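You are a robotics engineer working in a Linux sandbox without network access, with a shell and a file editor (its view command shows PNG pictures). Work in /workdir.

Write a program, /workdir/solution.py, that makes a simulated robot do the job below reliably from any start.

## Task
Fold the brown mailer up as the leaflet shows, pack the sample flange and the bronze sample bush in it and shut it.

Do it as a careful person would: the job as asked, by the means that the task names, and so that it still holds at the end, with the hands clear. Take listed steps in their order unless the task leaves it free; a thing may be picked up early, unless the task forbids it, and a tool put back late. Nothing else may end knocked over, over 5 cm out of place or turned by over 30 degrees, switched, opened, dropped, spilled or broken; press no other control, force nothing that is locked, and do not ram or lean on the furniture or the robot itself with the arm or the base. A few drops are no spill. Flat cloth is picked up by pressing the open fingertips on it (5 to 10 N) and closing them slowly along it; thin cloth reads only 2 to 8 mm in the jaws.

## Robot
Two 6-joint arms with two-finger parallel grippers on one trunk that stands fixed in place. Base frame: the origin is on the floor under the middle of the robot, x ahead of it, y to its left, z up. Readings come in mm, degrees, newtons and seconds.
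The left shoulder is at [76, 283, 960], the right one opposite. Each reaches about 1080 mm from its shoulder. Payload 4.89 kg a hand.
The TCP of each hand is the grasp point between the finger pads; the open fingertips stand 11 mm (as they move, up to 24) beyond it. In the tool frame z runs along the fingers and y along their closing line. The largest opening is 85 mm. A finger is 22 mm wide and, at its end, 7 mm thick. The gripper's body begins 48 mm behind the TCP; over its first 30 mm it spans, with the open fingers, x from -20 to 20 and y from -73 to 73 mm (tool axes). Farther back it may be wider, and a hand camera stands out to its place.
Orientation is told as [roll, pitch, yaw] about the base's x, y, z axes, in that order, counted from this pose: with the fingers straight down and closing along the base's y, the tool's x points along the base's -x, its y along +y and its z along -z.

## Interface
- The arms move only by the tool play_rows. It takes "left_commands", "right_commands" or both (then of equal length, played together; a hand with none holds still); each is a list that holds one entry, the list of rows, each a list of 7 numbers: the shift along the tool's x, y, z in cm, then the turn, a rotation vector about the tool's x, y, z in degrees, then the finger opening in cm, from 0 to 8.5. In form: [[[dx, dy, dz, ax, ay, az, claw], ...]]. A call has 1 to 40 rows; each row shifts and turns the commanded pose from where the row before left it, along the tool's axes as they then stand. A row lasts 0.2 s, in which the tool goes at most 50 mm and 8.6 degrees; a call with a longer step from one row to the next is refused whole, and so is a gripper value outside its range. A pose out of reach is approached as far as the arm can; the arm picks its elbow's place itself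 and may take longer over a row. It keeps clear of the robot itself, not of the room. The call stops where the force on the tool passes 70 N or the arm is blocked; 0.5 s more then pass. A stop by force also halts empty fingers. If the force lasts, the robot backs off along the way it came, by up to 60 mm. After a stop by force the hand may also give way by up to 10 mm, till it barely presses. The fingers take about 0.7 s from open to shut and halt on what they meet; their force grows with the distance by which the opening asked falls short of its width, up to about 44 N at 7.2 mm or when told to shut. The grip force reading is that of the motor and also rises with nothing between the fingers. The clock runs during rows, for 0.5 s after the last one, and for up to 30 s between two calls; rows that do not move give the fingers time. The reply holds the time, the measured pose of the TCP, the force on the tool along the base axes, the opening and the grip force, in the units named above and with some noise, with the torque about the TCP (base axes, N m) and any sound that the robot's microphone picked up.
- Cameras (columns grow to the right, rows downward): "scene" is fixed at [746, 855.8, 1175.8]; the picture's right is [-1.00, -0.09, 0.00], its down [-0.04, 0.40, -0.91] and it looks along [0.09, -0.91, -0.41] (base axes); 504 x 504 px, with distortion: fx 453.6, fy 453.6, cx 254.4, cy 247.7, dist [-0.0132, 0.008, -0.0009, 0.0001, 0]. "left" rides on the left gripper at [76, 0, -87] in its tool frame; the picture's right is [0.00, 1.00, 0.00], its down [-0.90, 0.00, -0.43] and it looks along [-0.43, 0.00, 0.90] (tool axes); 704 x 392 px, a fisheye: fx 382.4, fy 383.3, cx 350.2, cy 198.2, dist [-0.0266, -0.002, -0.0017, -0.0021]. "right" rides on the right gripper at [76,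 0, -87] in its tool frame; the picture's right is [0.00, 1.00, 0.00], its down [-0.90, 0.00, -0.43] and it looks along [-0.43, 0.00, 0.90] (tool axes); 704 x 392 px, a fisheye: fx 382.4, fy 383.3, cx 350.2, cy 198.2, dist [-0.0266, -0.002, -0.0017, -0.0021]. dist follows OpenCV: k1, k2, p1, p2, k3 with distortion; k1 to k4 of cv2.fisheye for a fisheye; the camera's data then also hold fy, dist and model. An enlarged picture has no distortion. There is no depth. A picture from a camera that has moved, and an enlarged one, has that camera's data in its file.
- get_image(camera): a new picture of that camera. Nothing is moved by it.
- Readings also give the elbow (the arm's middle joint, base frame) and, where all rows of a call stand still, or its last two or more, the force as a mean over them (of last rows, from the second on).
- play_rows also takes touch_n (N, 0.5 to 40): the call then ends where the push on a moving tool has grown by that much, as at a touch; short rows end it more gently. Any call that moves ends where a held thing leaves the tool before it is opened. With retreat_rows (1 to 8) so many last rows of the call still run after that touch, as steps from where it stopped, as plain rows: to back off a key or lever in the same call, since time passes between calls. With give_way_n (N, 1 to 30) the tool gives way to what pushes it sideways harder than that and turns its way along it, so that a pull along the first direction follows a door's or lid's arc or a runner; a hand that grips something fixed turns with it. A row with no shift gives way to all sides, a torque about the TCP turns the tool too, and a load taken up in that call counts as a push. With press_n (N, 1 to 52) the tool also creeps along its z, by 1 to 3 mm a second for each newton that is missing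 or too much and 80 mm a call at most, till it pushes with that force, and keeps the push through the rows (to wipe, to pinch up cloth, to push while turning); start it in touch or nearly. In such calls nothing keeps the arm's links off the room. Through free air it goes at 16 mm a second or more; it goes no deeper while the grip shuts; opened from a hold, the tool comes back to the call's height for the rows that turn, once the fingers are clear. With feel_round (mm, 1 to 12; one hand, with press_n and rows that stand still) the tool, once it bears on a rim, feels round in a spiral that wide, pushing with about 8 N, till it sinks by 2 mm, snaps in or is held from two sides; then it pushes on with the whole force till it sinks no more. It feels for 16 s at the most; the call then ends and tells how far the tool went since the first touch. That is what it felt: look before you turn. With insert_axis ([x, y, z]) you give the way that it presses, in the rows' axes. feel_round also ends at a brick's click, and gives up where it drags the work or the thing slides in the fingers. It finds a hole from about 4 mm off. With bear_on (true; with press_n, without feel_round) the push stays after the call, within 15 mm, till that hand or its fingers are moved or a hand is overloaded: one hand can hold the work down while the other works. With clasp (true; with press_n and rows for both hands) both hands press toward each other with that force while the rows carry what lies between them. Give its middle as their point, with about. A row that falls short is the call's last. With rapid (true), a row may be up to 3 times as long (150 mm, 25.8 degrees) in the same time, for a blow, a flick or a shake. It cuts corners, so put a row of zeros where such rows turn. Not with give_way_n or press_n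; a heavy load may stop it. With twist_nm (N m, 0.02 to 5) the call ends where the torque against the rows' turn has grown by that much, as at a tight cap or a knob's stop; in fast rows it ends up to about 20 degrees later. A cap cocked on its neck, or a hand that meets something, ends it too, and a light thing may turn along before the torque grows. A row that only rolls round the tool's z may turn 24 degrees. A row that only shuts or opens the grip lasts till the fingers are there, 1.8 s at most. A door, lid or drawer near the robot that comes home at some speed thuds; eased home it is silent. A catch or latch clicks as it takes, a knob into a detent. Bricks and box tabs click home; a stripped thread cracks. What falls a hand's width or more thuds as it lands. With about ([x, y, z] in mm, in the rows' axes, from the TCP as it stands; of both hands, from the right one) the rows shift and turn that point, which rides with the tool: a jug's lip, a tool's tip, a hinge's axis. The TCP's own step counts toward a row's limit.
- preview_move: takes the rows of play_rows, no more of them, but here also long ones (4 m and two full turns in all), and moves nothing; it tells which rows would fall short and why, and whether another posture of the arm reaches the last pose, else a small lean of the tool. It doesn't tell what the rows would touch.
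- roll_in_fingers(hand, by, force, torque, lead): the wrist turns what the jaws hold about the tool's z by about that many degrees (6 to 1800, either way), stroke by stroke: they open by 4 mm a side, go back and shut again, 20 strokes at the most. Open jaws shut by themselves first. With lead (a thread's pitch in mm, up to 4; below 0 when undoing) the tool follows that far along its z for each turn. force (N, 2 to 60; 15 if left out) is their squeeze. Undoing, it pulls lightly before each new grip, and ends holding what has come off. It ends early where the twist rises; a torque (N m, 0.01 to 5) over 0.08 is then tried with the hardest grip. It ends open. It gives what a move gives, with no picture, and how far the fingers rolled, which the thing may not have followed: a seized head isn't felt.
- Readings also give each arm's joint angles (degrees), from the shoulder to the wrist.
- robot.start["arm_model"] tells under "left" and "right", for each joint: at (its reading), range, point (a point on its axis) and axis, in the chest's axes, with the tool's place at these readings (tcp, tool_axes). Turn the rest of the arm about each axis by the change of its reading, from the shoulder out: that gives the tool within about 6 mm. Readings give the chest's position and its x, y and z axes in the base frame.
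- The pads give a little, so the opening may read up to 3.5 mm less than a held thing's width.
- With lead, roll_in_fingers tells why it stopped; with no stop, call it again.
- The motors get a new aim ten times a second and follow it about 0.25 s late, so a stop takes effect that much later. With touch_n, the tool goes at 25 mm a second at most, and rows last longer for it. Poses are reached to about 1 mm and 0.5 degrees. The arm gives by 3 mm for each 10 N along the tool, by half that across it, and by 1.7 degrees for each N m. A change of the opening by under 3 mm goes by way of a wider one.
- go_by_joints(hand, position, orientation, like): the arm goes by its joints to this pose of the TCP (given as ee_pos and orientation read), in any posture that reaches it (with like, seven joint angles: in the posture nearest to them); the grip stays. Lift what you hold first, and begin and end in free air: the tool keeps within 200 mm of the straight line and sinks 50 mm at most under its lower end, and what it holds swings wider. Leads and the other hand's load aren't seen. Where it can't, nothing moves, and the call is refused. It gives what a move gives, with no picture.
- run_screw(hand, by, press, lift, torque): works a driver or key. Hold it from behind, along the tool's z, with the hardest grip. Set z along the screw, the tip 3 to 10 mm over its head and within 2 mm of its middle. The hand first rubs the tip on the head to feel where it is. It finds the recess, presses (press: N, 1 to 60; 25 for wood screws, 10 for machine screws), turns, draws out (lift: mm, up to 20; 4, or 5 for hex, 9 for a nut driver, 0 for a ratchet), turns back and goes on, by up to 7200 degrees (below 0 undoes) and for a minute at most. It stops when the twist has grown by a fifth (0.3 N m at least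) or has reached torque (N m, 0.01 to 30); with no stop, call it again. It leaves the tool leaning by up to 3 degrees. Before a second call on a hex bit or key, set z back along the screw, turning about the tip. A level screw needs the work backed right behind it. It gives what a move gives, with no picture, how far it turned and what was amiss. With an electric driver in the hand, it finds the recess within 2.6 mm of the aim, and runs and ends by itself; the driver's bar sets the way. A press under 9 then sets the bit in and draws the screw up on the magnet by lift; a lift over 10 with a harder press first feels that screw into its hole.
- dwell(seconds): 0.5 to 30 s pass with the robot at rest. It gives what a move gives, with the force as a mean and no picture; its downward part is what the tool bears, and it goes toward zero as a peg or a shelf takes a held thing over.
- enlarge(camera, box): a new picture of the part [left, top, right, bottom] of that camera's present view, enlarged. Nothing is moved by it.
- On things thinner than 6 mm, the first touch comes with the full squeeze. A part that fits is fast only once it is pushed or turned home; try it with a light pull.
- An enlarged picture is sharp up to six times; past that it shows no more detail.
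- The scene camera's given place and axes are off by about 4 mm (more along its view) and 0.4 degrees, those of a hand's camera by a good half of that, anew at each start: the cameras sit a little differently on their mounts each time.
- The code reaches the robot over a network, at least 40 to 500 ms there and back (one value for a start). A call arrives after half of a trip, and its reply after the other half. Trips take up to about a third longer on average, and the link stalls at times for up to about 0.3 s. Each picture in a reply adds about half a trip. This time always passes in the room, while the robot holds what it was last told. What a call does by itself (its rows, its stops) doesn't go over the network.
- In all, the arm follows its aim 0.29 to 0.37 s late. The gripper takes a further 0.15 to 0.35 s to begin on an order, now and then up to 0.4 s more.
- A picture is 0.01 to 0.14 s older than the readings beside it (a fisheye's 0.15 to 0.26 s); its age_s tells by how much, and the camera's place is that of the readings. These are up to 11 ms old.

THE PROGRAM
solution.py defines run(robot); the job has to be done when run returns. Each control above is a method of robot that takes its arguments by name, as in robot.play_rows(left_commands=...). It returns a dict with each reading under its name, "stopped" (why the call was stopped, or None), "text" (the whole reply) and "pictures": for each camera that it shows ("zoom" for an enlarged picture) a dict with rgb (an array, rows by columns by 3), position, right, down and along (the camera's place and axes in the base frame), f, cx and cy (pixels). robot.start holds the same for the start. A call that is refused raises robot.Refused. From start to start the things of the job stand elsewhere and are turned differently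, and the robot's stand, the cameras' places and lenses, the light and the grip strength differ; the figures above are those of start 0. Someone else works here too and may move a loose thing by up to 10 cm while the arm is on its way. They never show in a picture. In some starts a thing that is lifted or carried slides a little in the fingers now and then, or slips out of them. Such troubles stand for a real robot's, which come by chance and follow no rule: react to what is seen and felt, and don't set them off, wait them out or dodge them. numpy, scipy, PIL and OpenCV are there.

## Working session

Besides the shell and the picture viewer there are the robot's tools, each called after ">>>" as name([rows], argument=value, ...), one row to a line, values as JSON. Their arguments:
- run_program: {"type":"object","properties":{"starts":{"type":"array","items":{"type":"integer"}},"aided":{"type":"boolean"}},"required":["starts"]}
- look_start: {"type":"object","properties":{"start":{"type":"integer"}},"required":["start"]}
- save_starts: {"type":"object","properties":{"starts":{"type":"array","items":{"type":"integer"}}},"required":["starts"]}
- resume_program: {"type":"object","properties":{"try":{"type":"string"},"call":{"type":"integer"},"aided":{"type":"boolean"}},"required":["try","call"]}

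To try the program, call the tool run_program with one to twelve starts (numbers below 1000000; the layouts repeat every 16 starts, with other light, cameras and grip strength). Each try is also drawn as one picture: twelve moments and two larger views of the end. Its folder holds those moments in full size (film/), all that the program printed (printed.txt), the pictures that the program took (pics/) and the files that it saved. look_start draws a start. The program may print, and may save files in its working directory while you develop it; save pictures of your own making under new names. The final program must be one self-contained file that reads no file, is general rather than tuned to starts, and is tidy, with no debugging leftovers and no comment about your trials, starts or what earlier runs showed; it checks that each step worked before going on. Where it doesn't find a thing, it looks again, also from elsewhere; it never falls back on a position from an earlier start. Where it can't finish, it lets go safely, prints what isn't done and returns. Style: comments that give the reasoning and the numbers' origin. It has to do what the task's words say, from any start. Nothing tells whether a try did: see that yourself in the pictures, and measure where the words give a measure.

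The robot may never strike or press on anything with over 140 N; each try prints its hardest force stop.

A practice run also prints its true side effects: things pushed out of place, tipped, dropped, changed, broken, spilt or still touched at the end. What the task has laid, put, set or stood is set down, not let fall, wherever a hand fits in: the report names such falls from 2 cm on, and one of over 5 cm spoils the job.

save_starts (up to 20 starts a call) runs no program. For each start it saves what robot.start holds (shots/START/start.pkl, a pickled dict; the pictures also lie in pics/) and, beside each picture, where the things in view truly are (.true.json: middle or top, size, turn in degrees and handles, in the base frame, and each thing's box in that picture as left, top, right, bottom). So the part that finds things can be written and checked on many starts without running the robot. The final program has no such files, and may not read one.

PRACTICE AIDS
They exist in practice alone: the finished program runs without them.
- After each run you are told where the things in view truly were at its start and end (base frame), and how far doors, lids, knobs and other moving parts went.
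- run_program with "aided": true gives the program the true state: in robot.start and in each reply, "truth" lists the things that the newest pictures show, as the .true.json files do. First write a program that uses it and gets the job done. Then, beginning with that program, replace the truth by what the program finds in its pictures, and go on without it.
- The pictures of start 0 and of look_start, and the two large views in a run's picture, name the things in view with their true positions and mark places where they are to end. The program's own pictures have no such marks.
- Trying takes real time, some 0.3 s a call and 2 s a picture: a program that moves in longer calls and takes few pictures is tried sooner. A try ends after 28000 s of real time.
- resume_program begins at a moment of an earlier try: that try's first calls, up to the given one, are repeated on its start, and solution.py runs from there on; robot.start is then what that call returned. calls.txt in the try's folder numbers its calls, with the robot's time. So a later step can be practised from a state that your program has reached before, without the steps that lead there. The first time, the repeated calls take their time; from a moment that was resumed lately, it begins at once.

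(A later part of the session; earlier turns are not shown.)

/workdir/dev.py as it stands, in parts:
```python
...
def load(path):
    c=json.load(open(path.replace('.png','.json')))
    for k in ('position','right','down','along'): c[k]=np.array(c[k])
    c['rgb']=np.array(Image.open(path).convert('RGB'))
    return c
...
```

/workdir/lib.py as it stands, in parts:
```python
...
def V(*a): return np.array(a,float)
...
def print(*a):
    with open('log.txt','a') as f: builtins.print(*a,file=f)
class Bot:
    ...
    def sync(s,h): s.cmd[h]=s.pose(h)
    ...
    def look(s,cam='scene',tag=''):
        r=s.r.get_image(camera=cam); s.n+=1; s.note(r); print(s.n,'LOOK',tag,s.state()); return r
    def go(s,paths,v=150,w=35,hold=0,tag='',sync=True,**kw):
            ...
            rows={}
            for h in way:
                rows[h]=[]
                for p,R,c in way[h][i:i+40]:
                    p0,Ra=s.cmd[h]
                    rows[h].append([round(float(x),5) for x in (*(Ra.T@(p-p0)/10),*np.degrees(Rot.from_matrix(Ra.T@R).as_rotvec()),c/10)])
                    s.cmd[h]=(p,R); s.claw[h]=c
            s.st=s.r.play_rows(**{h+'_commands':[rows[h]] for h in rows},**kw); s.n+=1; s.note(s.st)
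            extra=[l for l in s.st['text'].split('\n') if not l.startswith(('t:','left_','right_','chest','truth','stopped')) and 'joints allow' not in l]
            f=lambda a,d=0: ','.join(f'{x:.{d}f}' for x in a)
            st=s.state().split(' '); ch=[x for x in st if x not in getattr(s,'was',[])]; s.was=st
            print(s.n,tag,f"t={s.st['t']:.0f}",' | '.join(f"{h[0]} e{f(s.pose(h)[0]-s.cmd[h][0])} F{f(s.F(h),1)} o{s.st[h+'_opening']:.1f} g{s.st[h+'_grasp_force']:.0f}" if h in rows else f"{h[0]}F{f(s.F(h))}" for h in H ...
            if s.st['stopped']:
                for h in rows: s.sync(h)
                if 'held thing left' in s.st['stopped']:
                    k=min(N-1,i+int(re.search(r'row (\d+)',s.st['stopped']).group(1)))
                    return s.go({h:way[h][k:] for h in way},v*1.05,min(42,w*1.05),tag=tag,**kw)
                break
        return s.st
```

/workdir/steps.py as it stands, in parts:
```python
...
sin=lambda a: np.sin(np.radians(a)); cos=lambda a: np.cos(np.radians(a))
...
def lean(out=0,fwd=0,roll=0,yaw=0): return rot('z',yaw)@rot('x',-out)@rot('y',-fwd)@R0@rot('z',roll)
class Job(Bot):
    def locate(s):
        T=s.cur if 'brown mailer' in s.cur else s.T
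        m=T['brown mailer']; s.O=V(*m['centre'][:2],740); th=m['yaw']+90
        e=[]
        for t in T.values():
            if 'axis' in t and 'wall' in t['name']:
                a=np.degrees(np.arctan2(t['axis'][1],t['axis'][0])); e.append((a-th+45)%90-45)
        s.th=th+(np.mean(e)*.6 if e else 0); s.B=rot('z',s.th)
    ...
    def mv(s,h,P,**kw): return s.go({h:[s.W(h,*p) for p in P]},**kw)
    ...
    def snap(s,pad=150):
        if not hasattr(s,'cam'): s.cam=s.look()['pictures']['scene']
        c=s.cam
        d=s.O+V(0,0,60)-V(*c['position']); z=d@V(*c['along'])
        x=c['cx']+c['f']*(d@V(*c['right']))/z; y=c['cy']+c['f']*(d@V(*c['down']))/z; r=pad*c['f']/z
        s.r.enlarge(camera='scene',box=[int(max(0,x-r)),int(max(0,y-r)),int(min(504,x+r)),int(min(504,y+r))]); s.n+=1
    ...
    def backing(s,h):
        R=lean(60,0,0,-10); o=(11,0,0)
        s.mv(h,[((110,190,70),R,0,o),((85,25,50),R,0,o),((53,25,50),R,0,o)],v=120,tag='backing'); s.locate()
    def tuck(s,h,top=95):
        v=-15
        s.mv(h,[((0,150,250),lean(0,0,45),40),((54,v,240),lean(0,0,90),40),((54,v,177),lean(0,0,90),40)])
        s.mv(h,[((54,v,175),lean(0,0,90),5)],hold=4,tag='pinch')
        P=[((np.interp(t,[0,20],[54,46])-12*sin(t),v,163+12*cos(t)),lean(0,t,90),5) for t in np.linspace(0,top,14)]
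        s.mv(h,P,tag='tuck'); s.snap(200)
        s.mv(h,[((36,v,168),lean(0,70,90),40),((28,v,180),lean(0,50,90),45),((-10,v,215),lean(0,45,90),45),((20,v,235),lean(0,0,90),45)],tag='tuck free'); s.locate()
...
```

```bash
cd /workdir && ./L | sed 's/ g[0-9]*//g'; ./Z 5 .6
```

```text
/workdir/runs/021_start11
1 LOOK box631,1,742.0 y-95 t0 F=86 lfe=89 rfe=-12 lbe=89 rbe=-10 lo=90 lt=74 li=105 ro=-0 rt=1 ri=-0 lw=1
2 t=147 l e0,-0,0 F-1.4,0.6,1.0 o39.6 | rF2,-0,28 box631,1,742.0 y-95 t0 F=86 lfe=89 rfe=-12 lbe=89 rbe=-10 lo=90 lt=75 li=104 ro=-0 rt=1 ri=-0 lw=1 
3 t=149 l e-1,-1,-0 F0.1,0,0.2 o0.0 | rF1,-2,28 lid=1 
4 t=150 l e-1,-0,0 F0,0.6,0.3 o0.0 | rF0,-1,30 rw=1 
5 seat t=155 l e1,-1,-5 F-7.6,0.7,21.6 o0.0 | rF1,-1,31 box632,1,741.0 lt=92 li=87 ['heard: click']
6 t=156 l e0,1,-9 F0.3,0.1,0.2 o0.0 | rF-1,-2,31 box632,1,742.0 lid=1 
7 t=158 l e0,-0,0 F0.4,-0.3,-0.6 o29.8 | rF-0,-1,31 F=86 
8rip t=159 l e-0,-0,0 F1.1,0.1,0.9 o9.7 | rF-1,-2,31 box631,1,742.0 li=88 
9 t=160 lF0,0,-1 | r e-2,-0,-68 F1.2,-0.9,-0.7 o85.2 box632,1,742.0 ro=0 stopped in row 3 (right hand): the held thing left the tool; the comma 
10 t=162 lF-0,1,0 | r e-1,1,1 F0.5,0.3,0.1 o85.2 box631,1,742.0 rw=1 
11 t=164 lF1,-0,-0 | r e1,2,-1 F0.6,0.4,0.1 o0.1 box631,0,742.0 B=84 ri=-0 
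12 shift t=165 l e1,1,-0 F0,0.3,0.5 o9.7 | rF-0,0,1 box631,1,741.0 y-91 lid=1 
13 t=167 lF-0,-1,1 | r e-4,-1,-0 F0,-0.7,-0.5 o0.1 box631,1,742.0 ro=0 
14 ear t=176 lF-2,1,2 | r e3,-1,-1 F0.7,-0.1,0.3 o0.1 box630,1,741.0 rfe=154 rbe=-10 
15 ear free t=179 lF1,1,1 | r e1,-0,1 F-0.6,0,0.6 o0.1 box631,1,742.0 rfe=89 
16 t=181 lF0,0,1 | r e-1,0,0 F-0.1,0.2,-0.6 o0.1 box631,2,741.0 B=84 lid=1 
17 nudge t=183 lF2,1,1 | r e-0,1,-1 F-1.6,-0.7,-0.3 o0.1 box633,2,742.0 y-90 F=89 lfe=90 
18 rest t=184 lF-0,-0,-0 | r e-1,1,0 F0.1,0.4,0.3 o0.1 box632,1,742.0 y-91 lfe=89 ri=-0 
19 t=187 lF-0,0,-1 | r e2,-2,-2 F-0.3,0.2,0.2 o0.1 box631,2,742.0 rbe=-10 rw=1 
20 ear t=196 lF1,1,1 | r e1,-0,2 F-1.4,-0.5,0.1 o0.1 box633,2,742.0 y-90 lfe=90 rfe=89 lbe=90 rbe=159 rw=-1 
21 ear free t=199 lF0,-1,1 | r e-1,0,-1 F-0.4,0.5,0.4 o0.1 box632,2,742.0 y-91 lfe=89 lbe=89 rbe=92 ri=-0 
22 t=201 lF-1,-0,-0 | r e1,-0,0 F-0.1,-0.4,0.3 o0.1 F=89 B=84 lid=1 
23 nudge t=203 lF-1,-0,-0 | r e-0,0,-0 F1.1,-1.9,-0.3 o0.1 box630,2,742.0 B=90 lfe=90 rfe=89 lbe=90 li=89 rw=6 
24 rest t=204 lF1,0,-1 | r e-1,0,-0 F-0.5,0,-0.2 o0.1 box631,1,742.0 rt=1 ri=-0 rw=1 
25 LOOK box631,1,742.0 y-91 t0 F=89 B=90 lfe=90 lbe=90 rbe=92 lo=90 lt=92 li=89 rt=1 ri=-0 lw=1 rw=1
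u -34.91960575089172
26 t=207 lF1,0,1 | r e1,-0,-2 F0.3,0.1,-0.1 o45.0 lfe=89 rfe=89 ro=0 
27 raise t=212 lF-0,1,-0 | r e-0,1,0 F-0.1,-1,0.4 o45.0 box631,2,742.0 lfe=90 ro=88 rt=6 ri=5 rw=1 
28 LOOK box631,2,742.0 y-91 t0 F=89 lfe=90 rfe=89 lbe=90 lo=90 lt=92 li=89 ro=88 rt=6 ri=5 lw=1 rw=1
30 top t=214 lF1,0,-1 | r e0,-0,2 F-0.2,-0.3,1.5 o45.0 box632,2,742.0 rfe=90 ro=90 rt=69 ri=12 lid=1 
32 leto t=216 lF-1,0,-0 | r e1,1,-3 F0.2,0.3,-0.6 o45.0 box632,1,742.0 B=90 rt=32 ri=1 rw=1 
33 t=219 lF0,1,-1 | r e-2,2,2 F0.5,-0.3,-0.5 o35.5 box631,2,742.0 ro=47 
34 over t=223 lF1,1,-0 | r e1,-3,2 F-0.4,-1.2,1.7 o35.5 box631,2,741.0 rfe=90 rbe=92 ro=90 rt=77 ri=9 rw=1 
36 down t=225 lF-0,0,0 | r e0,-2,1 F-0.3,0.5,4.1 o36.1 rbe=91 rt=100 ri=26 
37 down t=226 lF-1,-1,0 | r e1,-2,-0 F-0.5,0.9,1.3 o36.1 box631,1,742.0 rt=99 ri=50 
39 squeeze t=229 lF-0,-7,-1 | r e1,-1,0 F-0.4,7.9,0.9 o17.1 box631,-1,742.0 lfe=89 rfe=89 lbe=89 rbe=89 ro=89 rt=78 ri=91 
40 squeeze t=232 lF-0,-6,1 | r e0,-1,-0 F0.7,4.2,0.7 o9.0 box631,0,742.0 rfe=90 rbe=90 lt=91 ro=90 rt=71 ri=109 
42 t=234 lF-1,0,-0 | r e0,-3,-0 F0.9,0.6,0.5 o40.3 box631,2,742.0 lfe=90 lbe=90 lt=92 rt=77 ri=102 
43 t=236 lF0,-0,-0 | r e-0,0,-0 F0.1,0,-0.1 o0.0 rt=78 
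44 t=237 lF-0,0,-1 | r e-0,-0,-0 F-0.3,0.5,0.5 o0.0 ri=101 
45 seat t=242 lF0,-2,-0 | r e1,1,-5 F-6.1,0.4,19.3 o0.0 box632,2,742.0 y-90 lfe=89 rt=94 ri=85 ['heard: click']
46 t=243 lF1,-0,-0 | r e-0,-1,-9 F0,-0.8,-1.2 o0.0 y-91 lfe=90 rfe=89 rbe=89 
47 t=244 lF0,0,-0 | r e1,-0,0 F0.3,-0.3,-1.0 o0.0 box631,1,742.0 F=89 B=90 lid=1 
48 shift t=247 l e-0,1,0 F0.4,0.6,1.0 o9.7 | rF0,-1,0 box720,1,742.0 y-90 rfe=89 lt=91 
49 LOOK box720,1,742.0 y-90 t0 F=89 B=90 lfe=90 rfe=89 lbe=90 lo=90 lt=91 li=89 ro=90 rt=94 lid=1 lw=1
50 t=250 lF-0,0,0 | r e-1,1,2 F0.4,-0.8,-0.4 o0.0 lfe=89 rbe=90 lt=92 rw=1 
51 wing t=259 lF2,1,0 | r e1,0,-2 F-1,0.1,-0.2 o0.0 box722,1,742.0 y-89 lfe=90 rbe=89 lt=91 ro=90 ri=85 lid=-4 rw=163 
53 wing free t=262 lF0,-1,0 | r e-2,-0,1 F0.3,0.8,0.4 o0.0 box721,1,742.0 y-90 F=89 B=85 lfe=89 lbe=89 lid=-1 rw=95 
54 t=265 lF0,0,0 | r e1,1,-1 F0.2,0.3,-0.2 o29.6 rfe=89 rbe=89 ri=85 
55rip t=267 lF0,1,0 | r e1,0,-0 F-0.1,-0.6,0.2 o9.6 lfe=90 rfe=90 rbe=90 ri=87 
56 t=269 l e-0,0,-0 F0.8,-0.1,-0.1 o29.7 | rF0,-0,-1 box721,2,742.0 lfe=89 lbe=90 rbe=89 lt=90 
57 t=270 l e0,-1,1 F0.1,0.4,-0.6 o29.7 | rF-1,-1,0 
58 t=274 l e-1,-0,1 F0,-0.5,0.2 o0.0 | rF2,-0,0 box721,1,742.0 F=89 B=85 lbe=89 lid=-1 
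59 wing t=283 l e1,1,-1 F-1,0.7,-0.1 o0.0 | rF1,-1,1 box722,1,742.0 y-91 rbe=90 li=90 lid=-4 lw=164 
61 wing free t=286 l e-0,-0,1 F0.5,0,-0.1 o0.0 | rF0,1,-1 box721,1,742.0 y-90 B=84 lo=90 rt=93 lid=-1 lw=94 
62 t=288 lF0,-1,1 | r e-0,-1,0 F0.4,0.2,-1.2 o29.7 box720,1,741.0 rfe=89 rbe=89 rt=92 
63 t=289 lF0,-1,-0 | r e1,0,-1 F0.6,-1.3,-0.4 o29.7 li=90 
64 t=291 lF0,-1,1 | r e-1,1,0 F0.6,-0.3,1.4 o0.1 lfe=89 lbe=89 
65 LOOK box720,1,741.0 y-90 t0 lfe=89 rfe=89 lbe=89 rbe=89 lo=90 lt=90 li=90 ro=90 rt=92 ri=87 lw=94 rw=95
66 t=294 lF0,0,-0 | r e-0,-1,0 F-0.4,0.4,0.1 o52.1 lid=-1 
67rasp t=295 lF0,0,-1 | r e1,-0,3 F1.7,0.6,4.5 o26.7 
68 carry t=300 lF-0,-0,1 | r e1,0,-0 F-0.5,-0.2,-0.7 o26.7 F=89 B=84 rfe=89 
69 set t=302 lF-0,-0,-0 | r e-0,-0,9 F-0.6,0.6,-0.3 o26.7 stopped in row 4 (right hand): the force on the tool changed by as muc 
70 t=304 lF0,0,-0 | r e0,0,0 F-0.3,-0.4,0.1 o34.0 
72 out t=307 lF-1,0,0 | r e-1,0,1 F-0.1,0.1,-0.5 o34.0 lbe=89 lo=90 lt=90 
73 t=310 l e-0,0,0 F-0.3,0.3,-0.2 o63.0 | rF-1,0,-0 
74rasp t=312 l e-0,0,0 F-0.3,-1,2.2 o37.7 | rF-1,-0,1 
75 carry t=317 l e0,0,-0 F-0.6,0.8,-1.9 o37.7 | rF-0,0,-0 F=89 B=84 lid=-1 
76 set t=318 l e1,-0,6 F-0.6,0,0.6 o37.7 | rF-0,0,0 ro=90 stopped in row 5 (left hand): the force on the tool changed by as much 
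77 t=321 l e-1,0,0 F-1.1,0.6,-0.3 o44.7 | rF-1,-0,0 
79 out t=325 l e-2,-1,-1 F0.1,-0.5,-0.2 o44.7 | rF-0,-0,1 rbe=89 rt=92 rw=95 
80 LOOK box720,1,741.0 y-90 t0 lfe=89 rfe=89 lbe=89 rbe=89 lo=90 lt=90 li=90 ro=90 rt=92 ri=87 lw=94 rw=95
81 backing t=330 lF-0,-0,0 | r e-0,0,1 F0.7,0.8,0.1 o0.0 box715,1,741.0 y-91 F=89 B=85 lid=1 tk=1 
82 t=334 l e1,0,-1 F0.3,1.1,0.2 o40.1 | rF0,0,-0 rw=94 
83 pinch t=336 l e0,0,0 F0.4,0.3,0.6 o5.4 | rF-0,-0,-0 B=86 lid=4 
84 tuck t=342 l e-2,0,3 F-0.8,-1.7,-0.4 o5.1 | rF2,1,-0 box720,0,743.0 t2 B=89 lid=5 tk=85 ['the left forearm leant on something, up to 33 N', 'hardest press of base, trunk or arm so far: 33 N']
86 tuck free t=346 l e1,-2,-2 F-0.1,0.1,0.1 o45.0 | rF-1,0,0 box719,0,741.0 t0 lid=2 tk=43 ['the left forearm leant on something, up to 37 N', 'hardest press of base, trunk or arm so far: 37 N']
87 LOOK box719,0,741.0 y-91 t0 F=89 B=89 rfe=89 lbe=89 rbe=89 ro=90 rt=92 ri=87 lid=2 lw=94 rw=94 tk=43
88 shut t=348 l e7,1,49 F-0.4,0.3,0.3 o45.0 | rF1,-0,-0 ['left hand out of reach, approached as far as the arm can: row 5 (row 5: joint 3 at its end (1 is at the shoulder); short by 10.0 mm and 4.0 degrees)', 'hardest press of base, trunk or arm so far: 37 N']
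90 shut t=350 l e9,0,46 F0,-0.4,1.0 o45.0 | rF-0,1,0 lid=4 tk=45 ['hardest press of base, trunk or arm so far: 37 N']
91 shut t=352 l e12,1,48 F-0.3,-0.1,5.4 o47.7 | rF1,-0,-0 B=90 lid=12 tk=100 ['hardest press of base, trunk or arm so far: 37 N']
93 shut t=354 l e14,1,47 F-1.1,0.3,6.2 o50.3 | rF0,0,0 B=91 rbe=90 lt=89 tk=98 ['hardest press of base, trunk or arm so far: 37 N']
95 shut t=360 l e15,1,48 F-2.8,1.9,10.2 o50.7 | rF0,0,0 lid=23 tk=96 ['hardest press of base, trunk or arm so far: 37 N']
97 off t=362 l e12,0,30 F-1.7,-0.2,3.0 o49.6 | rF-0,0,0 lid=16 stopped in row 5 (left hand): the held thing left the tool; the comman ['hardest press of base, trunk or arm so far: 37 N']
98 off t=365 l e0,-0,6 F-9,1.2,15.2 o52.6 | rF4,1,-1 box720,-1,743.0 t2 lid=33 tk=68 ['hardest press of base, trunk or arm so far: 37 N']
99 t=366 lF-2,0,3 | r e-23,168,-28 F1.2,0.2,1.5 o0.0 box726,-1,741.0 t0 ri=88 tk=73 stopped in row 2 (left hand): the held thing left the tool; the comman ['hardest press of base, trunk or arm so far: 37 N']
100 t=368 lF-1,-1,3 | r e-0,1,-2 F0.2,0.1,0.0 o0.0 box735,0,741.0 y-88 lfe=89 lid=36 tk=95 ['hardest press of base, trunk or arm so far: 37 N']
101 t=370 l e-1,-0,2 F-0.9,0.4,0.1 o0.0 | rF0,0,-1 box744,6,741.0 y-90 rbe=90 lo=90 li=90 tk=56 ['hardest press of base, trunk or arm so far: 37 N']
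103 LOOK box744,6,741.0 y-90 t0 lfe=89 rfe=89 rbe=90 lo=90 lt=89 li=90 ro=90 rt=92 ri=88 lw=94 rw=94 tk=56
15
```

View /workdir/v/z.png

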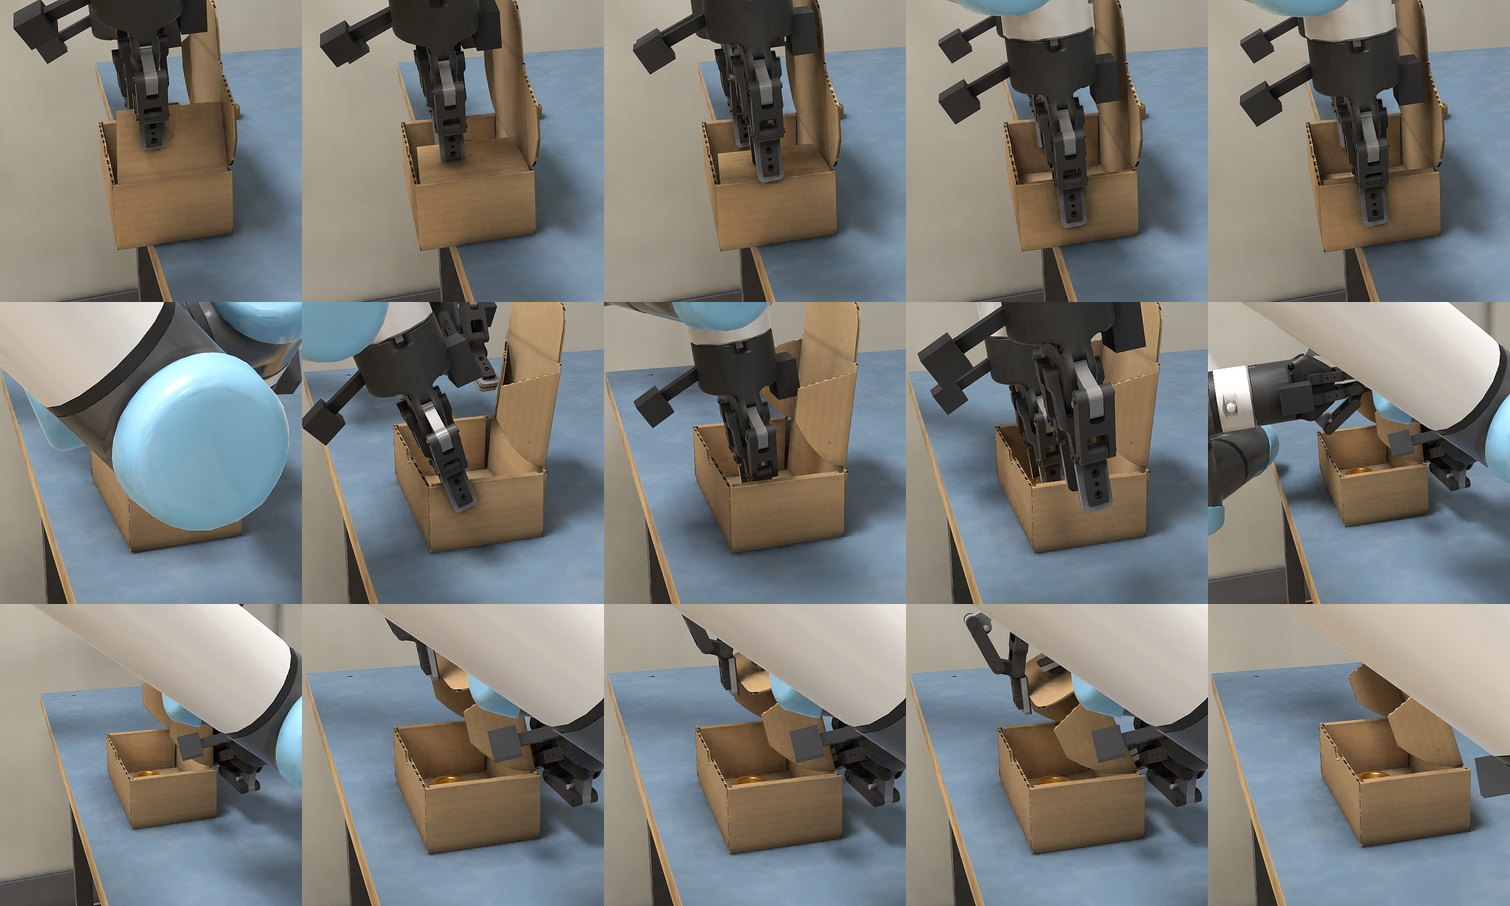

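```bash
cd /workdir
cp steps.py steps_021.py; python3 - <<'E'
import pickle,numpy as np
s=pickle.load(open('shots/11/start.pkl','rb'))
print(s.keys()); 
for h in ('left',):
    m=s['arm_model'][h]
    print(m)
E
```

```text
dict_keys(['stopped', 'text', 't', 'left_ee_pos', 'left_orientation', 'left_contact_force', 'left_moment', 'left_opening', 'left_grasp_force', 'left_joint angles', 'left_elbow', 'right_ee_pos', 'right_orientation', 'right_contact_force', 'right_moment', 'right_opening', 'right_grasp_force', 'right_joint angles', 'right_elbow', 'chest position', 'chest axes', 'pictures', 'arm_model'])
{'at': [-1.12, 9.77, 0.0, 91.44, 101.22, 89.98, -1.11], 'range': [[-170.0, 170.0], [-95.0, 112.0], [0.0, 0.0], [2.0, 164.0], [-66.0, 273.0], [-170.0, 170.0], [-175.0, 175.0]], 'point': [[60.0, 420.0, 0.0], [62.7, 282.0, 0.0], [62.7, 282.0, 0.0], [132.2, 414.4, 418.8], [516.7, 421.9, 342.6], [519.2, 295.0, 342.6], [619.2, 296.9, 242.6]], 'axis': [[0.0, 0.0, -1.0], [-0.0196, 0.9998, 0.0], [0.0, 0.0, 0.0], [-0.0196, 0.9998, 0.0], [0.0196, -0.9998, 0.0], [0.9998, 0.0196, 0.0001], [-0.0002, 0.0003, 1.0]], 'slides': [False, False, False, False, False, False, False], 'tcp': [619.2, 296.8, 100.6], 'tool_axes': [[-1.0, -0.0002, -0.0002], [-0.0002, 1.0, -0.0003], [0.0002, -0.0003, -1.0]]}
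```

```bash
cd /workdir && python3 - <<'E'
s=open('steps.py').read()
i=s.index("    def tuck(s")
s=s[:i]+'''    def tuck(s,h,top=100):
        v=0; L=lambda f: lean(0,f,-90)
        s.mv(h,[((-30,150,240),lean(0,10,-30),40),((48,v,238),L(8),40),((52,v,177),L(8),40)])
        s.mv(h,[((52,v,175),L(8),5)],hold=4,tag='pinch')
        P=[((np.interp(t,[8,25],[54,48])-12*sin(t),v,163+12*cos(t)),L(t),5) for t in np.linspace(8,top,14)]
        s.mv(h,P,tag='tuck',hold=5); s.snap(200)
        s.mv(h,[((38,v,168),L(75),40),((30,v,178),L(55),48),((-10,v,212),L(50),48),((25,v,228),L(10),48)],tag='tuck free'); s.locate()
    def shut(s,h):
        v=-10; c=48; o=(0,c/2,0); L=lambda f: lean(0,f,-90)
        def at(a,th,r,fwd=0):
            C=V(51.5-100.3*cos(a),v,62.8+100.3*sin(a)); p=th-a
            return (C+r*V(-cos(p),0,-sin(p))+1.3*V(-sin(p),0,cos(p)),L(fwd),c,o)
        s.mv(h,[((26,v,215),L(5),c,o),at(87,50,34,5),at(78,55,33,5),at(70,68,32,5),at(62,82,32,5)],v=60,tag='shut'); s.snap(200)
        s.mv(h,[at(52,93,32,8),at(44,104,32,12),at(38,113,32,15)],v=60,tag='shut',sync=False); s.snap()
        s.mv(h,[at(31,113,32,15),at(23,112,30,15)],v=40,tag='shut',sync=False); s.snap()
        s.mv(h,[((0,v,86),L(10),62,(0,-31,0)),((-2,v,78),L(0),70,(0,-35,0)),((-4,v,62),L(-5),70,(0,-35,0))],v=20,hold=20,tag='shut',sync=False); s.snap()
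        s.mv(h,[((-4,v,100),L(0),70,(0,-35,0))],v=50,hold=5,tag='off')
'''
open('steps.py','w').write(s)
s=open('lib.py').read()
s=s.replace("""            if s.st['stopped']:
""","""            if 'out of reach' in s.st['text']:
                for h in rows: s.sync(h)
            if s.st['stopped']:
""").replace("'truth','stopped')","'truth','stopped','hardest')")
open('lib.py','w').write(s)
E
sed -i 's/s\/  \*\/ \/g;/s\/  *\/ \/g; s\/ g[0-9][0-9]*\/\/g;/' L
cat > solution.py <<'E'
import sys; sys.path.insert(0,'/workdir')
from steps import *
def run(robot):
    s=Job(robot); s.look(); s.locate()
    s.backing('right'); s.tuck('left'); s.look(); s.shut('left')
    s.mv('right',[((100,40,50),lean(60)),((100,190,80),lean(60)),((0,250,150),lean(10))]); s.mv('left',[((-58,150,200),lean(0,0,0))]); s.snap()
    s.st=robot.dwell(seconds=30); s.look()
E
```

```text
(no output)
```

>>> resume_program(try="021_start11", call=137, aided=true)

```text
start 11: the program ran to its end; ended at 402 s after 23 calls; force stops 0; side effects: none; picture: runs/022_start11/film.png
truly, at the start (base frame, mm): brown mailer middle [740.0, -13.0, 741.0], turned -88.0 degrees; sample flange middle [878.0, -215.0, 748.0], turned -1.0 degrees; brown mailer inside top [744.0, -12.0, 743.0], turned -88.0 degrees; bronze sample bush middle [758.0, 258.0, 748.0], turned 38.0 degrees; brown mailer right front ear middle [664.0, -128.0, 741.0], turned to -0.0 degrees (shut 90.0, open 0.0); brown mailer right inner wall middle [747.0, -203.0, 741.0], turned to -0.0 degrees (shut 90.0, open 0.0); brown mailer right wall top middle [746.0, -170.0, 741.0], turned to -0.0 degrees (shut 90.0, open 0.0); brown mailer right outer wall middle [745.0, -136.0, 741.0], turned to -0.0 degrees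 (shut 90.0, open 0.0); brown mailer front wall middle [659.0, -16.0, 741.0], turned to 0.0 degrees (shut 90.0, open 0.0); brown mailer right back ear middle [825.0, -122.0, 741.0], turned to 0.0 degrees (shut 90.0, open 0.0); brown mailer left inner wall middle [733.0, 178.0, 741.0], turned to -0.0 degrees (shut 90.0, open 0.0); brown mailer left wall top middle [734.0, 145.0, 741.0], turned to -0.0 degrees (shut 90.0, open 0.0); brown mailer left front ear middle [656.0, 97.0, 741.0], turned to -0.0 degrees (shut 90.0, open 0.0); brown mailer left outer wall middle [736.0, 111.0, 741.0], turned to -0.0 degrees (shut 90.0, open 0.0); brown mailer back wall middle [822.0, -9.0, 741.0], turned to -0.0 degrees (shut 90.0, open 0.0); brown mailer right lid wing middle [907.0, -111.0, 741.0], turned to 0.0 degrees (shut 90.0, open 0.0)
truly, at the end (base frame, mm): brown mailer middle [717.0, 3.0, 741.0], turned -93.0 degrees; sample flange middle [705.0, -26.0, 751.0], turned -7.0 degrees; bronze sample bush middle [707.0, 29.0, 751.0], turned 35.0 degrees; brown mailer left lid wing middle [719.0, 84.0, 817.0], turned to 94.3 degrees (shut 90.0, open 0.0); brown mailer tuck flap middle [664.0, 6.0, 857.0], turned to 56.3 degrees (shut 90.0, open 0.0); brown mailer left wall top middle [722.0, 93.0, 803.0], turned to 89.1 degrees (shut 90.0, open 0.0); brown mailer left front ear middle [690.0, 95.0, 773.0], turned to 89.4 degrees (shut 90.0, open 0.0); brown mailer right wall top middle [713.0, -87.0, 802.0], turned to 91.8 degrees (shut 90.0, open 0.0); brown mailer right lid wing middle [710.0, -77.0, 817.0], turned to 94.5 degrees (shut 90.0, open 0.0); brown mailer lid middle [728.0, 3.0, 834.0], turned to 49.9 degrees (shut 90.0, open 0.0); brown mailer left outer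 wall middle [722.0, 97.0, 772.0], turned to 89.5 degrees (shut 90.0, open 0.0); brown mailer left inner wall middle [722.0, 90.0, 773.0], turned to 90.2 degrees (shut 90.0, open 0.0); brown mailer right outer wall middle [712.0, -90.0, 772.0], turned to 89.6 degrees (shut 90.0, open 0.0); brown mailer right back ear middle [741.0, -88.0, 770.0], turned to 89.5 degrees (shut 90.0, open 0.0); brown mailer right inner wall middle [713.0, -83.0, 773.0], turned to 87.5 degrees (shut 90.0, open 0.0); brown mailer right front ear middle [681.0, -85.0, 773.0], turned to 89.4 degrees (shut 90.0, open 0.0)
truly, parts that move: brown mailer right front ear turns from 90 (shut) to 0 (open) degrees: -0 at the start, -12.3 to 154.1 on the way, 89.4 at the end; brown mailer right inner wall turns from 90 (shut) to 0 (open) degrees: -0 at the start, -0 to 109.4 on the way, 87.5 at the end; brown mailer right wall top turns from 90 (shut) to 0 (open) degrees: -0 at the start, -0 to 99.5 on the way, 91.8 at the end; brown mailer right outer wall turns from 90 (shut) to 0 (open) degrees: -0 at the start, -0.1 to 90.4 on the way, 89.6 at the end; brown mailer front wall turns from 90 (shut) to 0 (open) degrees: 0 at the start, 0 to 89.3 on the way, 84.1 at the end; brown mailer right back ear turns from 90 (shut) to 0 (open) degrees: 0 at the start, -10 to 158.8 on the way, 89.5 at the end; brown mailer left inner wall turns from 90 (shut) to 0 (open) degrees: -0 at the start, -0 to 104.7 on the way, 90.2 at the end; brown mailer left wall top turns from 90 (shut) to 0 (open) degrees: -0 at the start, -0 to 92.2 on the way, 89.1 at the end
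```

```bash
cd /workdir && ./L; ./Z 3 .8
```

```text
/workdir/runs/022_start11
1 LOOK box720,1,741.0 y-90 t0 F=89 lfe=89 rfe=89 lbe=89 rbe=89 lo=90 lt=90 li=90 ro=90 rt=92 ri=87 lw=94 rw=95
2 backing t=330 lF-0,-0,-0 | r e-0,1,1 F1.1,0.9,-0.2 o0.0 box715,1,741.0 y-91 t0 F=89 B=85 rfe=89 lbe=89 rbe=89 lt=90 ro=90 rt=92 ri=87 lid=1 lw=94 rw=95 tk=1 
3 t=334 l e1,1,1 F-0.4,-0.1,-1.1 o40.8 | rF-0,0,0 y-92 li=90 rw=94 
4 pinch t=336 l e-0,-0,-0 F1.1,0,1.4 o6.0 | rF0,-0,0 B=87 lid=5 
5 tuck t=342 l e-2,-0,6 F0.9,0.7,0.4 o6.0 | rF-0,-1,-0 box719,0,742.0 B=89 lt=90 lid=6 tk=84 stopped in row 28 (left hand): the arm was blocked (forearm on somethi ['the left forearm leant on something, up to 43 N', 'stops so far: 1']
6 LOOK box719,0,742.0 y-92 t1 F=89 B=89 rfe=89 lbe=89 rbe=89 lt=90 li=90 ro=90 rt=92 ri=87 lid=6 lw=94 rw=94
8 tuck free t=346 l e0,-1,1 F-0.5,0.6,0.1 o48.2 | rF-1,0,0 box719,0,741.0 li=90 lid=2 ['the left forearm leant on something, up to 12 N', 'stops so far: 1']
9 LOOK box719,0,741.0 y-92 t0 F=89 B=89 rfe=89 lbe=89 rbe=89 lt=90 li=90 ro=90 rt=92 ri=87 lid=2 lw=94 rw=94
10 shut t=350 l e-0,1,0 F-0.8,2.3,4.0 o48.4 | rF0,-0,-0 B=91 lbe=90 rbe=90 lt=89 ri=88 lid=25 ['stops so far: 1']
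12 shut t=352 l e-1,-1,-0 F-3.3,2.1,3.0 o49.0 | rF1,-0,1 box722,-1,741.0 y-91 lid=50 tk=105 ['stops so far: 1']
14 shut t=354 l e-0,-1,7 F-2.3,0.3,15.2 o50.7 | rF3,0,0 lid=57 ['stops so far: 1']
16 shut t=361 l e3,-1,4 F3.6,-0.1,11.0 o72.7 | rF-0,-0,-1 box721,-1,741.0 F=84 lfe=89 lid=84 tk=37 ['stops so far: 1']
18 off t=364 l e2,1,-1 F1,0.6,0.6 o70.9 | rF-0,0,-1 box719,-1,741.0 lid=59 tk=50 ['stops so far: 1']
19 t=368 lF-0,-1,1 | r e-0,0,1 F0.2,0.1,0.7 o0.0 li=90 lid=58 tk=53 ['stops so far: 1']
20 t=371 l e-2,-1,-0 F0.5,0.7,-0.3 o0.0 | rF0,-0,0 box717,3,741.0 y-93 lbe=90 rbe=90 lo=90 lid=50 tk=56 ['stops so far: 1']
22 LOOK box717,3,741.0 y-93 t0 lfe=89 lbe=90 rbe=90 lo=90 lt=89 li=90 ro=90 rt=92 ri=88 lid=50 lw=94 rw=94 tk=56
6
```

View /workdir/v/z.png

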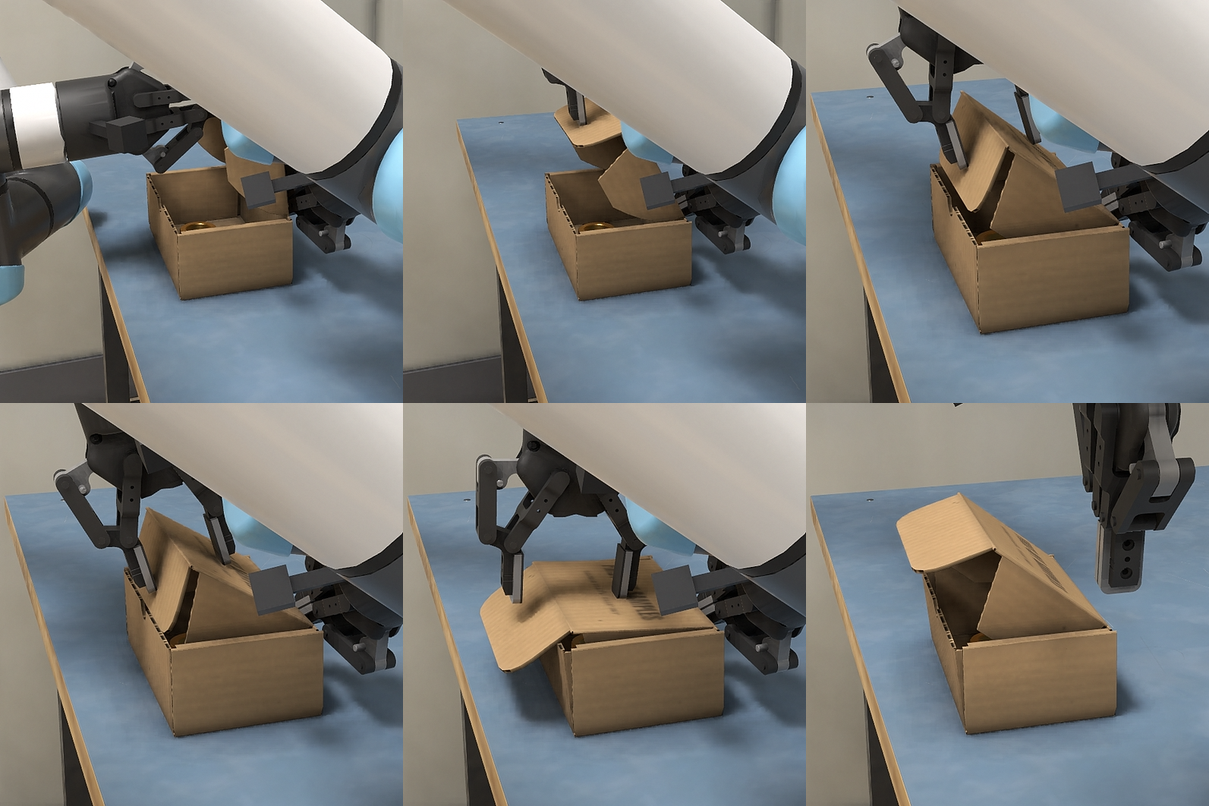

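```bash
cd /workdir && python3 - <<'E'
s=open('steps.py').read()
s=s.replace("def tuck(s,h,top=100)","def tuck(s,h,top=82)").replace("((38,v,168),L(75),40)","((38,v,170),L(68),40)")
s=s.replace("tag='backing'); s.locate()","tag='backing')").replace("tag='tuck free'); s.locate()","tag='tuck free')")
s=s.replace("at(44,104,32,12),at(38,113,32,15)","at(46,110,32,14),at(40,125,32,18)").replace("at(31,113,32,15),at(23,112,30,15)","at(31,125,32,18),at(23,122,30,18)")
s=s.replace("v=-10; c=48;","v=-10; c=52;").replace("((0,v,86),L(10),62,(0,-31,0)),((-2,v,78),L(0),70,(0,-35,0)),((-4,v,62),L(-5),70,(0,-35,0))","((8,v,82),L(8),52,(0,-26,0)),((6,v,76),L(0),66,(0,-33,0)),((4,v,62),L(-5),72,(0,-36,0))")
s=s.replace("((26,v,215),L(5),c,o),at(87,50,34,5),at(78,55,33,5)","((28,v,215),L(5),c,o),at(87,42,34,5),at(78,50,33,5)")
open('steps.py','w').write(s)
E
sed -i "s/'hardest')/'hardest','stops so')/" lib.py
```

```text
(no output)
```

>>> resume_program(try="021_start11", call=137, aided=true)

```text
start 11: the program ran to its end; ended at 401 s after 23 calls; force stops 0; side effects: none; picture: runs/023_start11/film.png
truly, at the start (base frame, mm): brown mailer middle [740.0, -13.0, 741.0], turned -88.0 degrees; sample flange middle [878.0, -215.0, 748.0], turned -1.0 degrees; brown mailer inside top [744.0, -12.0, 743.0], turned -88.0 degrees; bronze sample bush middle [758.0, 258.0, 748.0], turned 38.0 degrees; brown mailer right front ear middle [664.0, -128.0, 741.0], turned to -0.0 degrees (shut 90.0, open 0.0); brown mailer right inner wall middle [747.0, -203.0, 741.0], turned to -0.0 degrees (shut 90.0, open 0.0); brown mailer right wall top middle [746.0, -170.0, 741.0], turned to -0.0 degrees (shut 90.0, open 0.0); brown mailer right outer wall middle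 [745.0, -136.0, 741.0], turned to -0.0 degrees (shut 90.0, open 0.0); brown mailer front wall middle [659.0, -16.0, 741.0], turned to 0.0 degrees (shut 90.0, open 0.0); brown mailer right back ear middle [825.0, -122.0, 741.0], turned to 0.0 degrees (shut 90.0, open 0.0); brown mailer left inner wall middle [733.0, 178.0, 741.0], turned to -0.0 degrees (shut 90.0, open 0.0); brown mailer left wall top middle [734.0, 145.0, 741.0], turned to -0.0 degrees (shut 90.0, open 0.0); brown mailer left front ear middle [656.0, 97.0, 741.0], turned to -0.0 degrees (shut 90.0, open 0.0); brown mailer left outer wall middle [736.0, 111.0, 741.0], turned to -0.0 degrees (shut 90.0, open 0.0); brown mailer back wall middle [822.0, -9.0, 741.0], turned to -0.0 degrees (shut 90.0, open 0.0); brown mailer right lid wing middle [907.0, -111.0, 741.0], turned to 0.0 degrees (shut 90.0, open 0.0)
truly, at the end (base frame, mm): brown mailer middle [720.0, -3.0, 741.0], turned -89.0 degrees; sample flange middle [709.0, -33.0, 751.0], turned -3.0 degrees; brown mailer inside top [724.0, -3.0, 743.0], turned -89.0 degrees; bronze sample bush middle [707.0, 23.0, 751.0], turned 39.0 degrees; brown mailer left wall top middle [719.0, 88.0, 803.0], turned to 89.2 degrees (shut 90.0, open 0.0); brown mailer right wall top middle [721.0, -93.0, 802.0], turned to 91.9 degrees (shut 90.0, open 0.0); brown mailer left front ear middle [687.0, 87.0, 773.0], turned to 89.4 degrees (shut 90.0, open 0.0); brown mailer left lid wing middle [719.0, 78.0, 782.0], turned to 94.4 degrees (shut 90.0, open 0.0); brown mailer left outer wall middle [719.0, 91.0, 772.0], turned to 89.5 degrees (shut 90.0, open 0.0); brown mailer right outer wall middle [721.0, -96.0, 772.0], turned to 89.5 degrees (shut 90.0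, open 0.0); brown mailer right lid wing middle [721.0, -83.0, 782.0], turned to 94.5 degrees (shut 90.0, open 0.0); brown mailer right front ear middle [689.0, -93.0, 773.0], turned to 89.4 degrees (shut 90.0, open 0.0); brown mailer right inner wall middle [721.0, -89.0, 773.0], turned to 87.5 degrees (shut 90.0, open 0.0); brown mailer right back ear middle [750.0, -92.0, 770.0], turned to 89.5 degrees (shut 90.0, open 0.0); brown mailer lid middle [720.0, -3.0, 804.0], turned to 86.8 degrees (shut 90.0, open 0.0); brown mailer tuck flap middle [671.0, -3.0, 779.0], turned to 91.8 degrees (shut 90.0, open 0.0)
truly, parts that move: brown mailer right front ear turns from 90 (shut) to 0 (open) degrees: -0 at the start, -0 to 89.4 on the way, 89.4 at the end; brown mailer right inner wall turns from 90 (shut) to 0 (open) degrees: -0 at the start, -0 to 87.5 on the way, 87.5 at the end; brown mailer right wall top turns from 90 (shut) to 0 (open) degrees: -0 at the start, -0 to 92.1 on the way, 91.9 at the end; brown mailer right outer wall turns from 90 (shut) to 0 (open) degrees: -0 at the start, -0 to 89.6 on the way, 89.5 at the end; brown mailer front wall turns from 90 (shut) to 0 (open) degrees: 0 at the start, 0 to 89.2 on the way, 84 at the end; brown mailer right back ear turns from 90 (shut) to 0 (open) degrees: 0 at the start, 0 to 89.5 on the way, 89.5 at the end; brown mailer left inner wall turns from 90 (shut) to 0 (open) degrees: -0 at the start, -0 to 90.1 on the way, 90.1 at the end; brown mailer left wall top turns from 90 (shut) to 0 (open) degrees: -0 at the start, -0 to 89.5 on the way, 89.2 at the end
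```

```bash
cd /workdir && ./L; ./Z 3 .7
```

```text
/workdir/runs/023_start11
1 LOOK box720,1,741.0 y-90 t0 F=89 lbe=89 rbe=89 lo=90 lt=90 li=90 ro=90 rt=92 ri=87 lid=-1 lw=94 rw=95
2 backing t=330 lF-0,-0,-0 | r e-0,1,1 F1,0.9,-0.6 o0.0 box715,1,741.0 y-92 t0 F=89 B=85 lbe=89 rbe=89 lt=90 ro=90 rt=92 ri=87 lid=1 lw=94 rw=95 tk=1 
3 t=334 l e1,1,1 F-0.4,-0.1,-1.1 o40.8 | rF0,0,0 li=90 
4 pinch t=336 l e-0,-0,-0 F-1.3,0.1,0.6 o2.8 | rF1,0,1 box716,0,742.0 y-90 B=86 lid=3 rw=94 tk=8 
5 tuck t=341 l e1,-1,1 F-1.3,-1.2,0.8 o2.8 | rF2,-1,-1 box718,-1,742.0 t1 B=87 lt=90 lid=4 tk=80 
6 LOOK box718,-1,742.0 y-90 t1 F=89 B=87 lbe=89 rbe=89 lt=90 ro=90 rt=92 ri=87 lid=4 lw=94 rw=94 tk=80
8 tuck free t=344 l e-1,0,-1 F0.3,0.3,-0.3 o48.4 | rF1,0,0 box716,-1,741.0 t0 li=90 lid=1 tk=42 
9 LOOK box716,-1,741.0 y-90 t0 F=89 B=87 lbe=89 rbe=89 li=90 ro=90 rt=92 ri=87 lid=1 lw=94 rw=94 tk=42
10 shut t=348 l e-0,-0,2 F-0.8,1.6,3.5 o52.7 | rF-0,-0,0 box717,-2,741.0 B=91 lbe=90 rbe=90 lt=89 lid=22 tk=84 
12 shut t=350 l e-1,-2,1 F-2.6,0.6,3.8 o53.0 | rF2,0,0 box721,-3,741.0 y-89 li=90 lid=45 tk=118 
14 shut t=352 l e-1,-1,4 F-1.7,-2.7,6.3 o53.0 | rF2,0,-2 lid=52 tk=115 
16 shut t=359 l e1,-1,3 F-1.3,-1,4.1 o72.8 | rF1,-0,0 box720,-3,741.0 F=84 ri=88 lid=87 tk=92 
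18 off t=363 l e-0,0,1 F-0.9,-0.6,0.5 o70.4 | rF-0,-0,-0 rfe=89 
19 t=367 lF0,0,1 | r e0,0,-1 F-0.2,-1,0.2 o0.0 li=90 
20 t=370 l e-0,0,0 F0.6,-0.7,-0.8 o0.0 | rF0,-0,0 lbe=90 rbe=90 lo=90 
22 LOOK box720,-3,741.0 y-89 t0 lfe=89 rfe=89 lbe=90 rbe=90 lo=90 lt=89 li=90 ro=90 rt=92 ri=88 lw=94 rw=94
6
```

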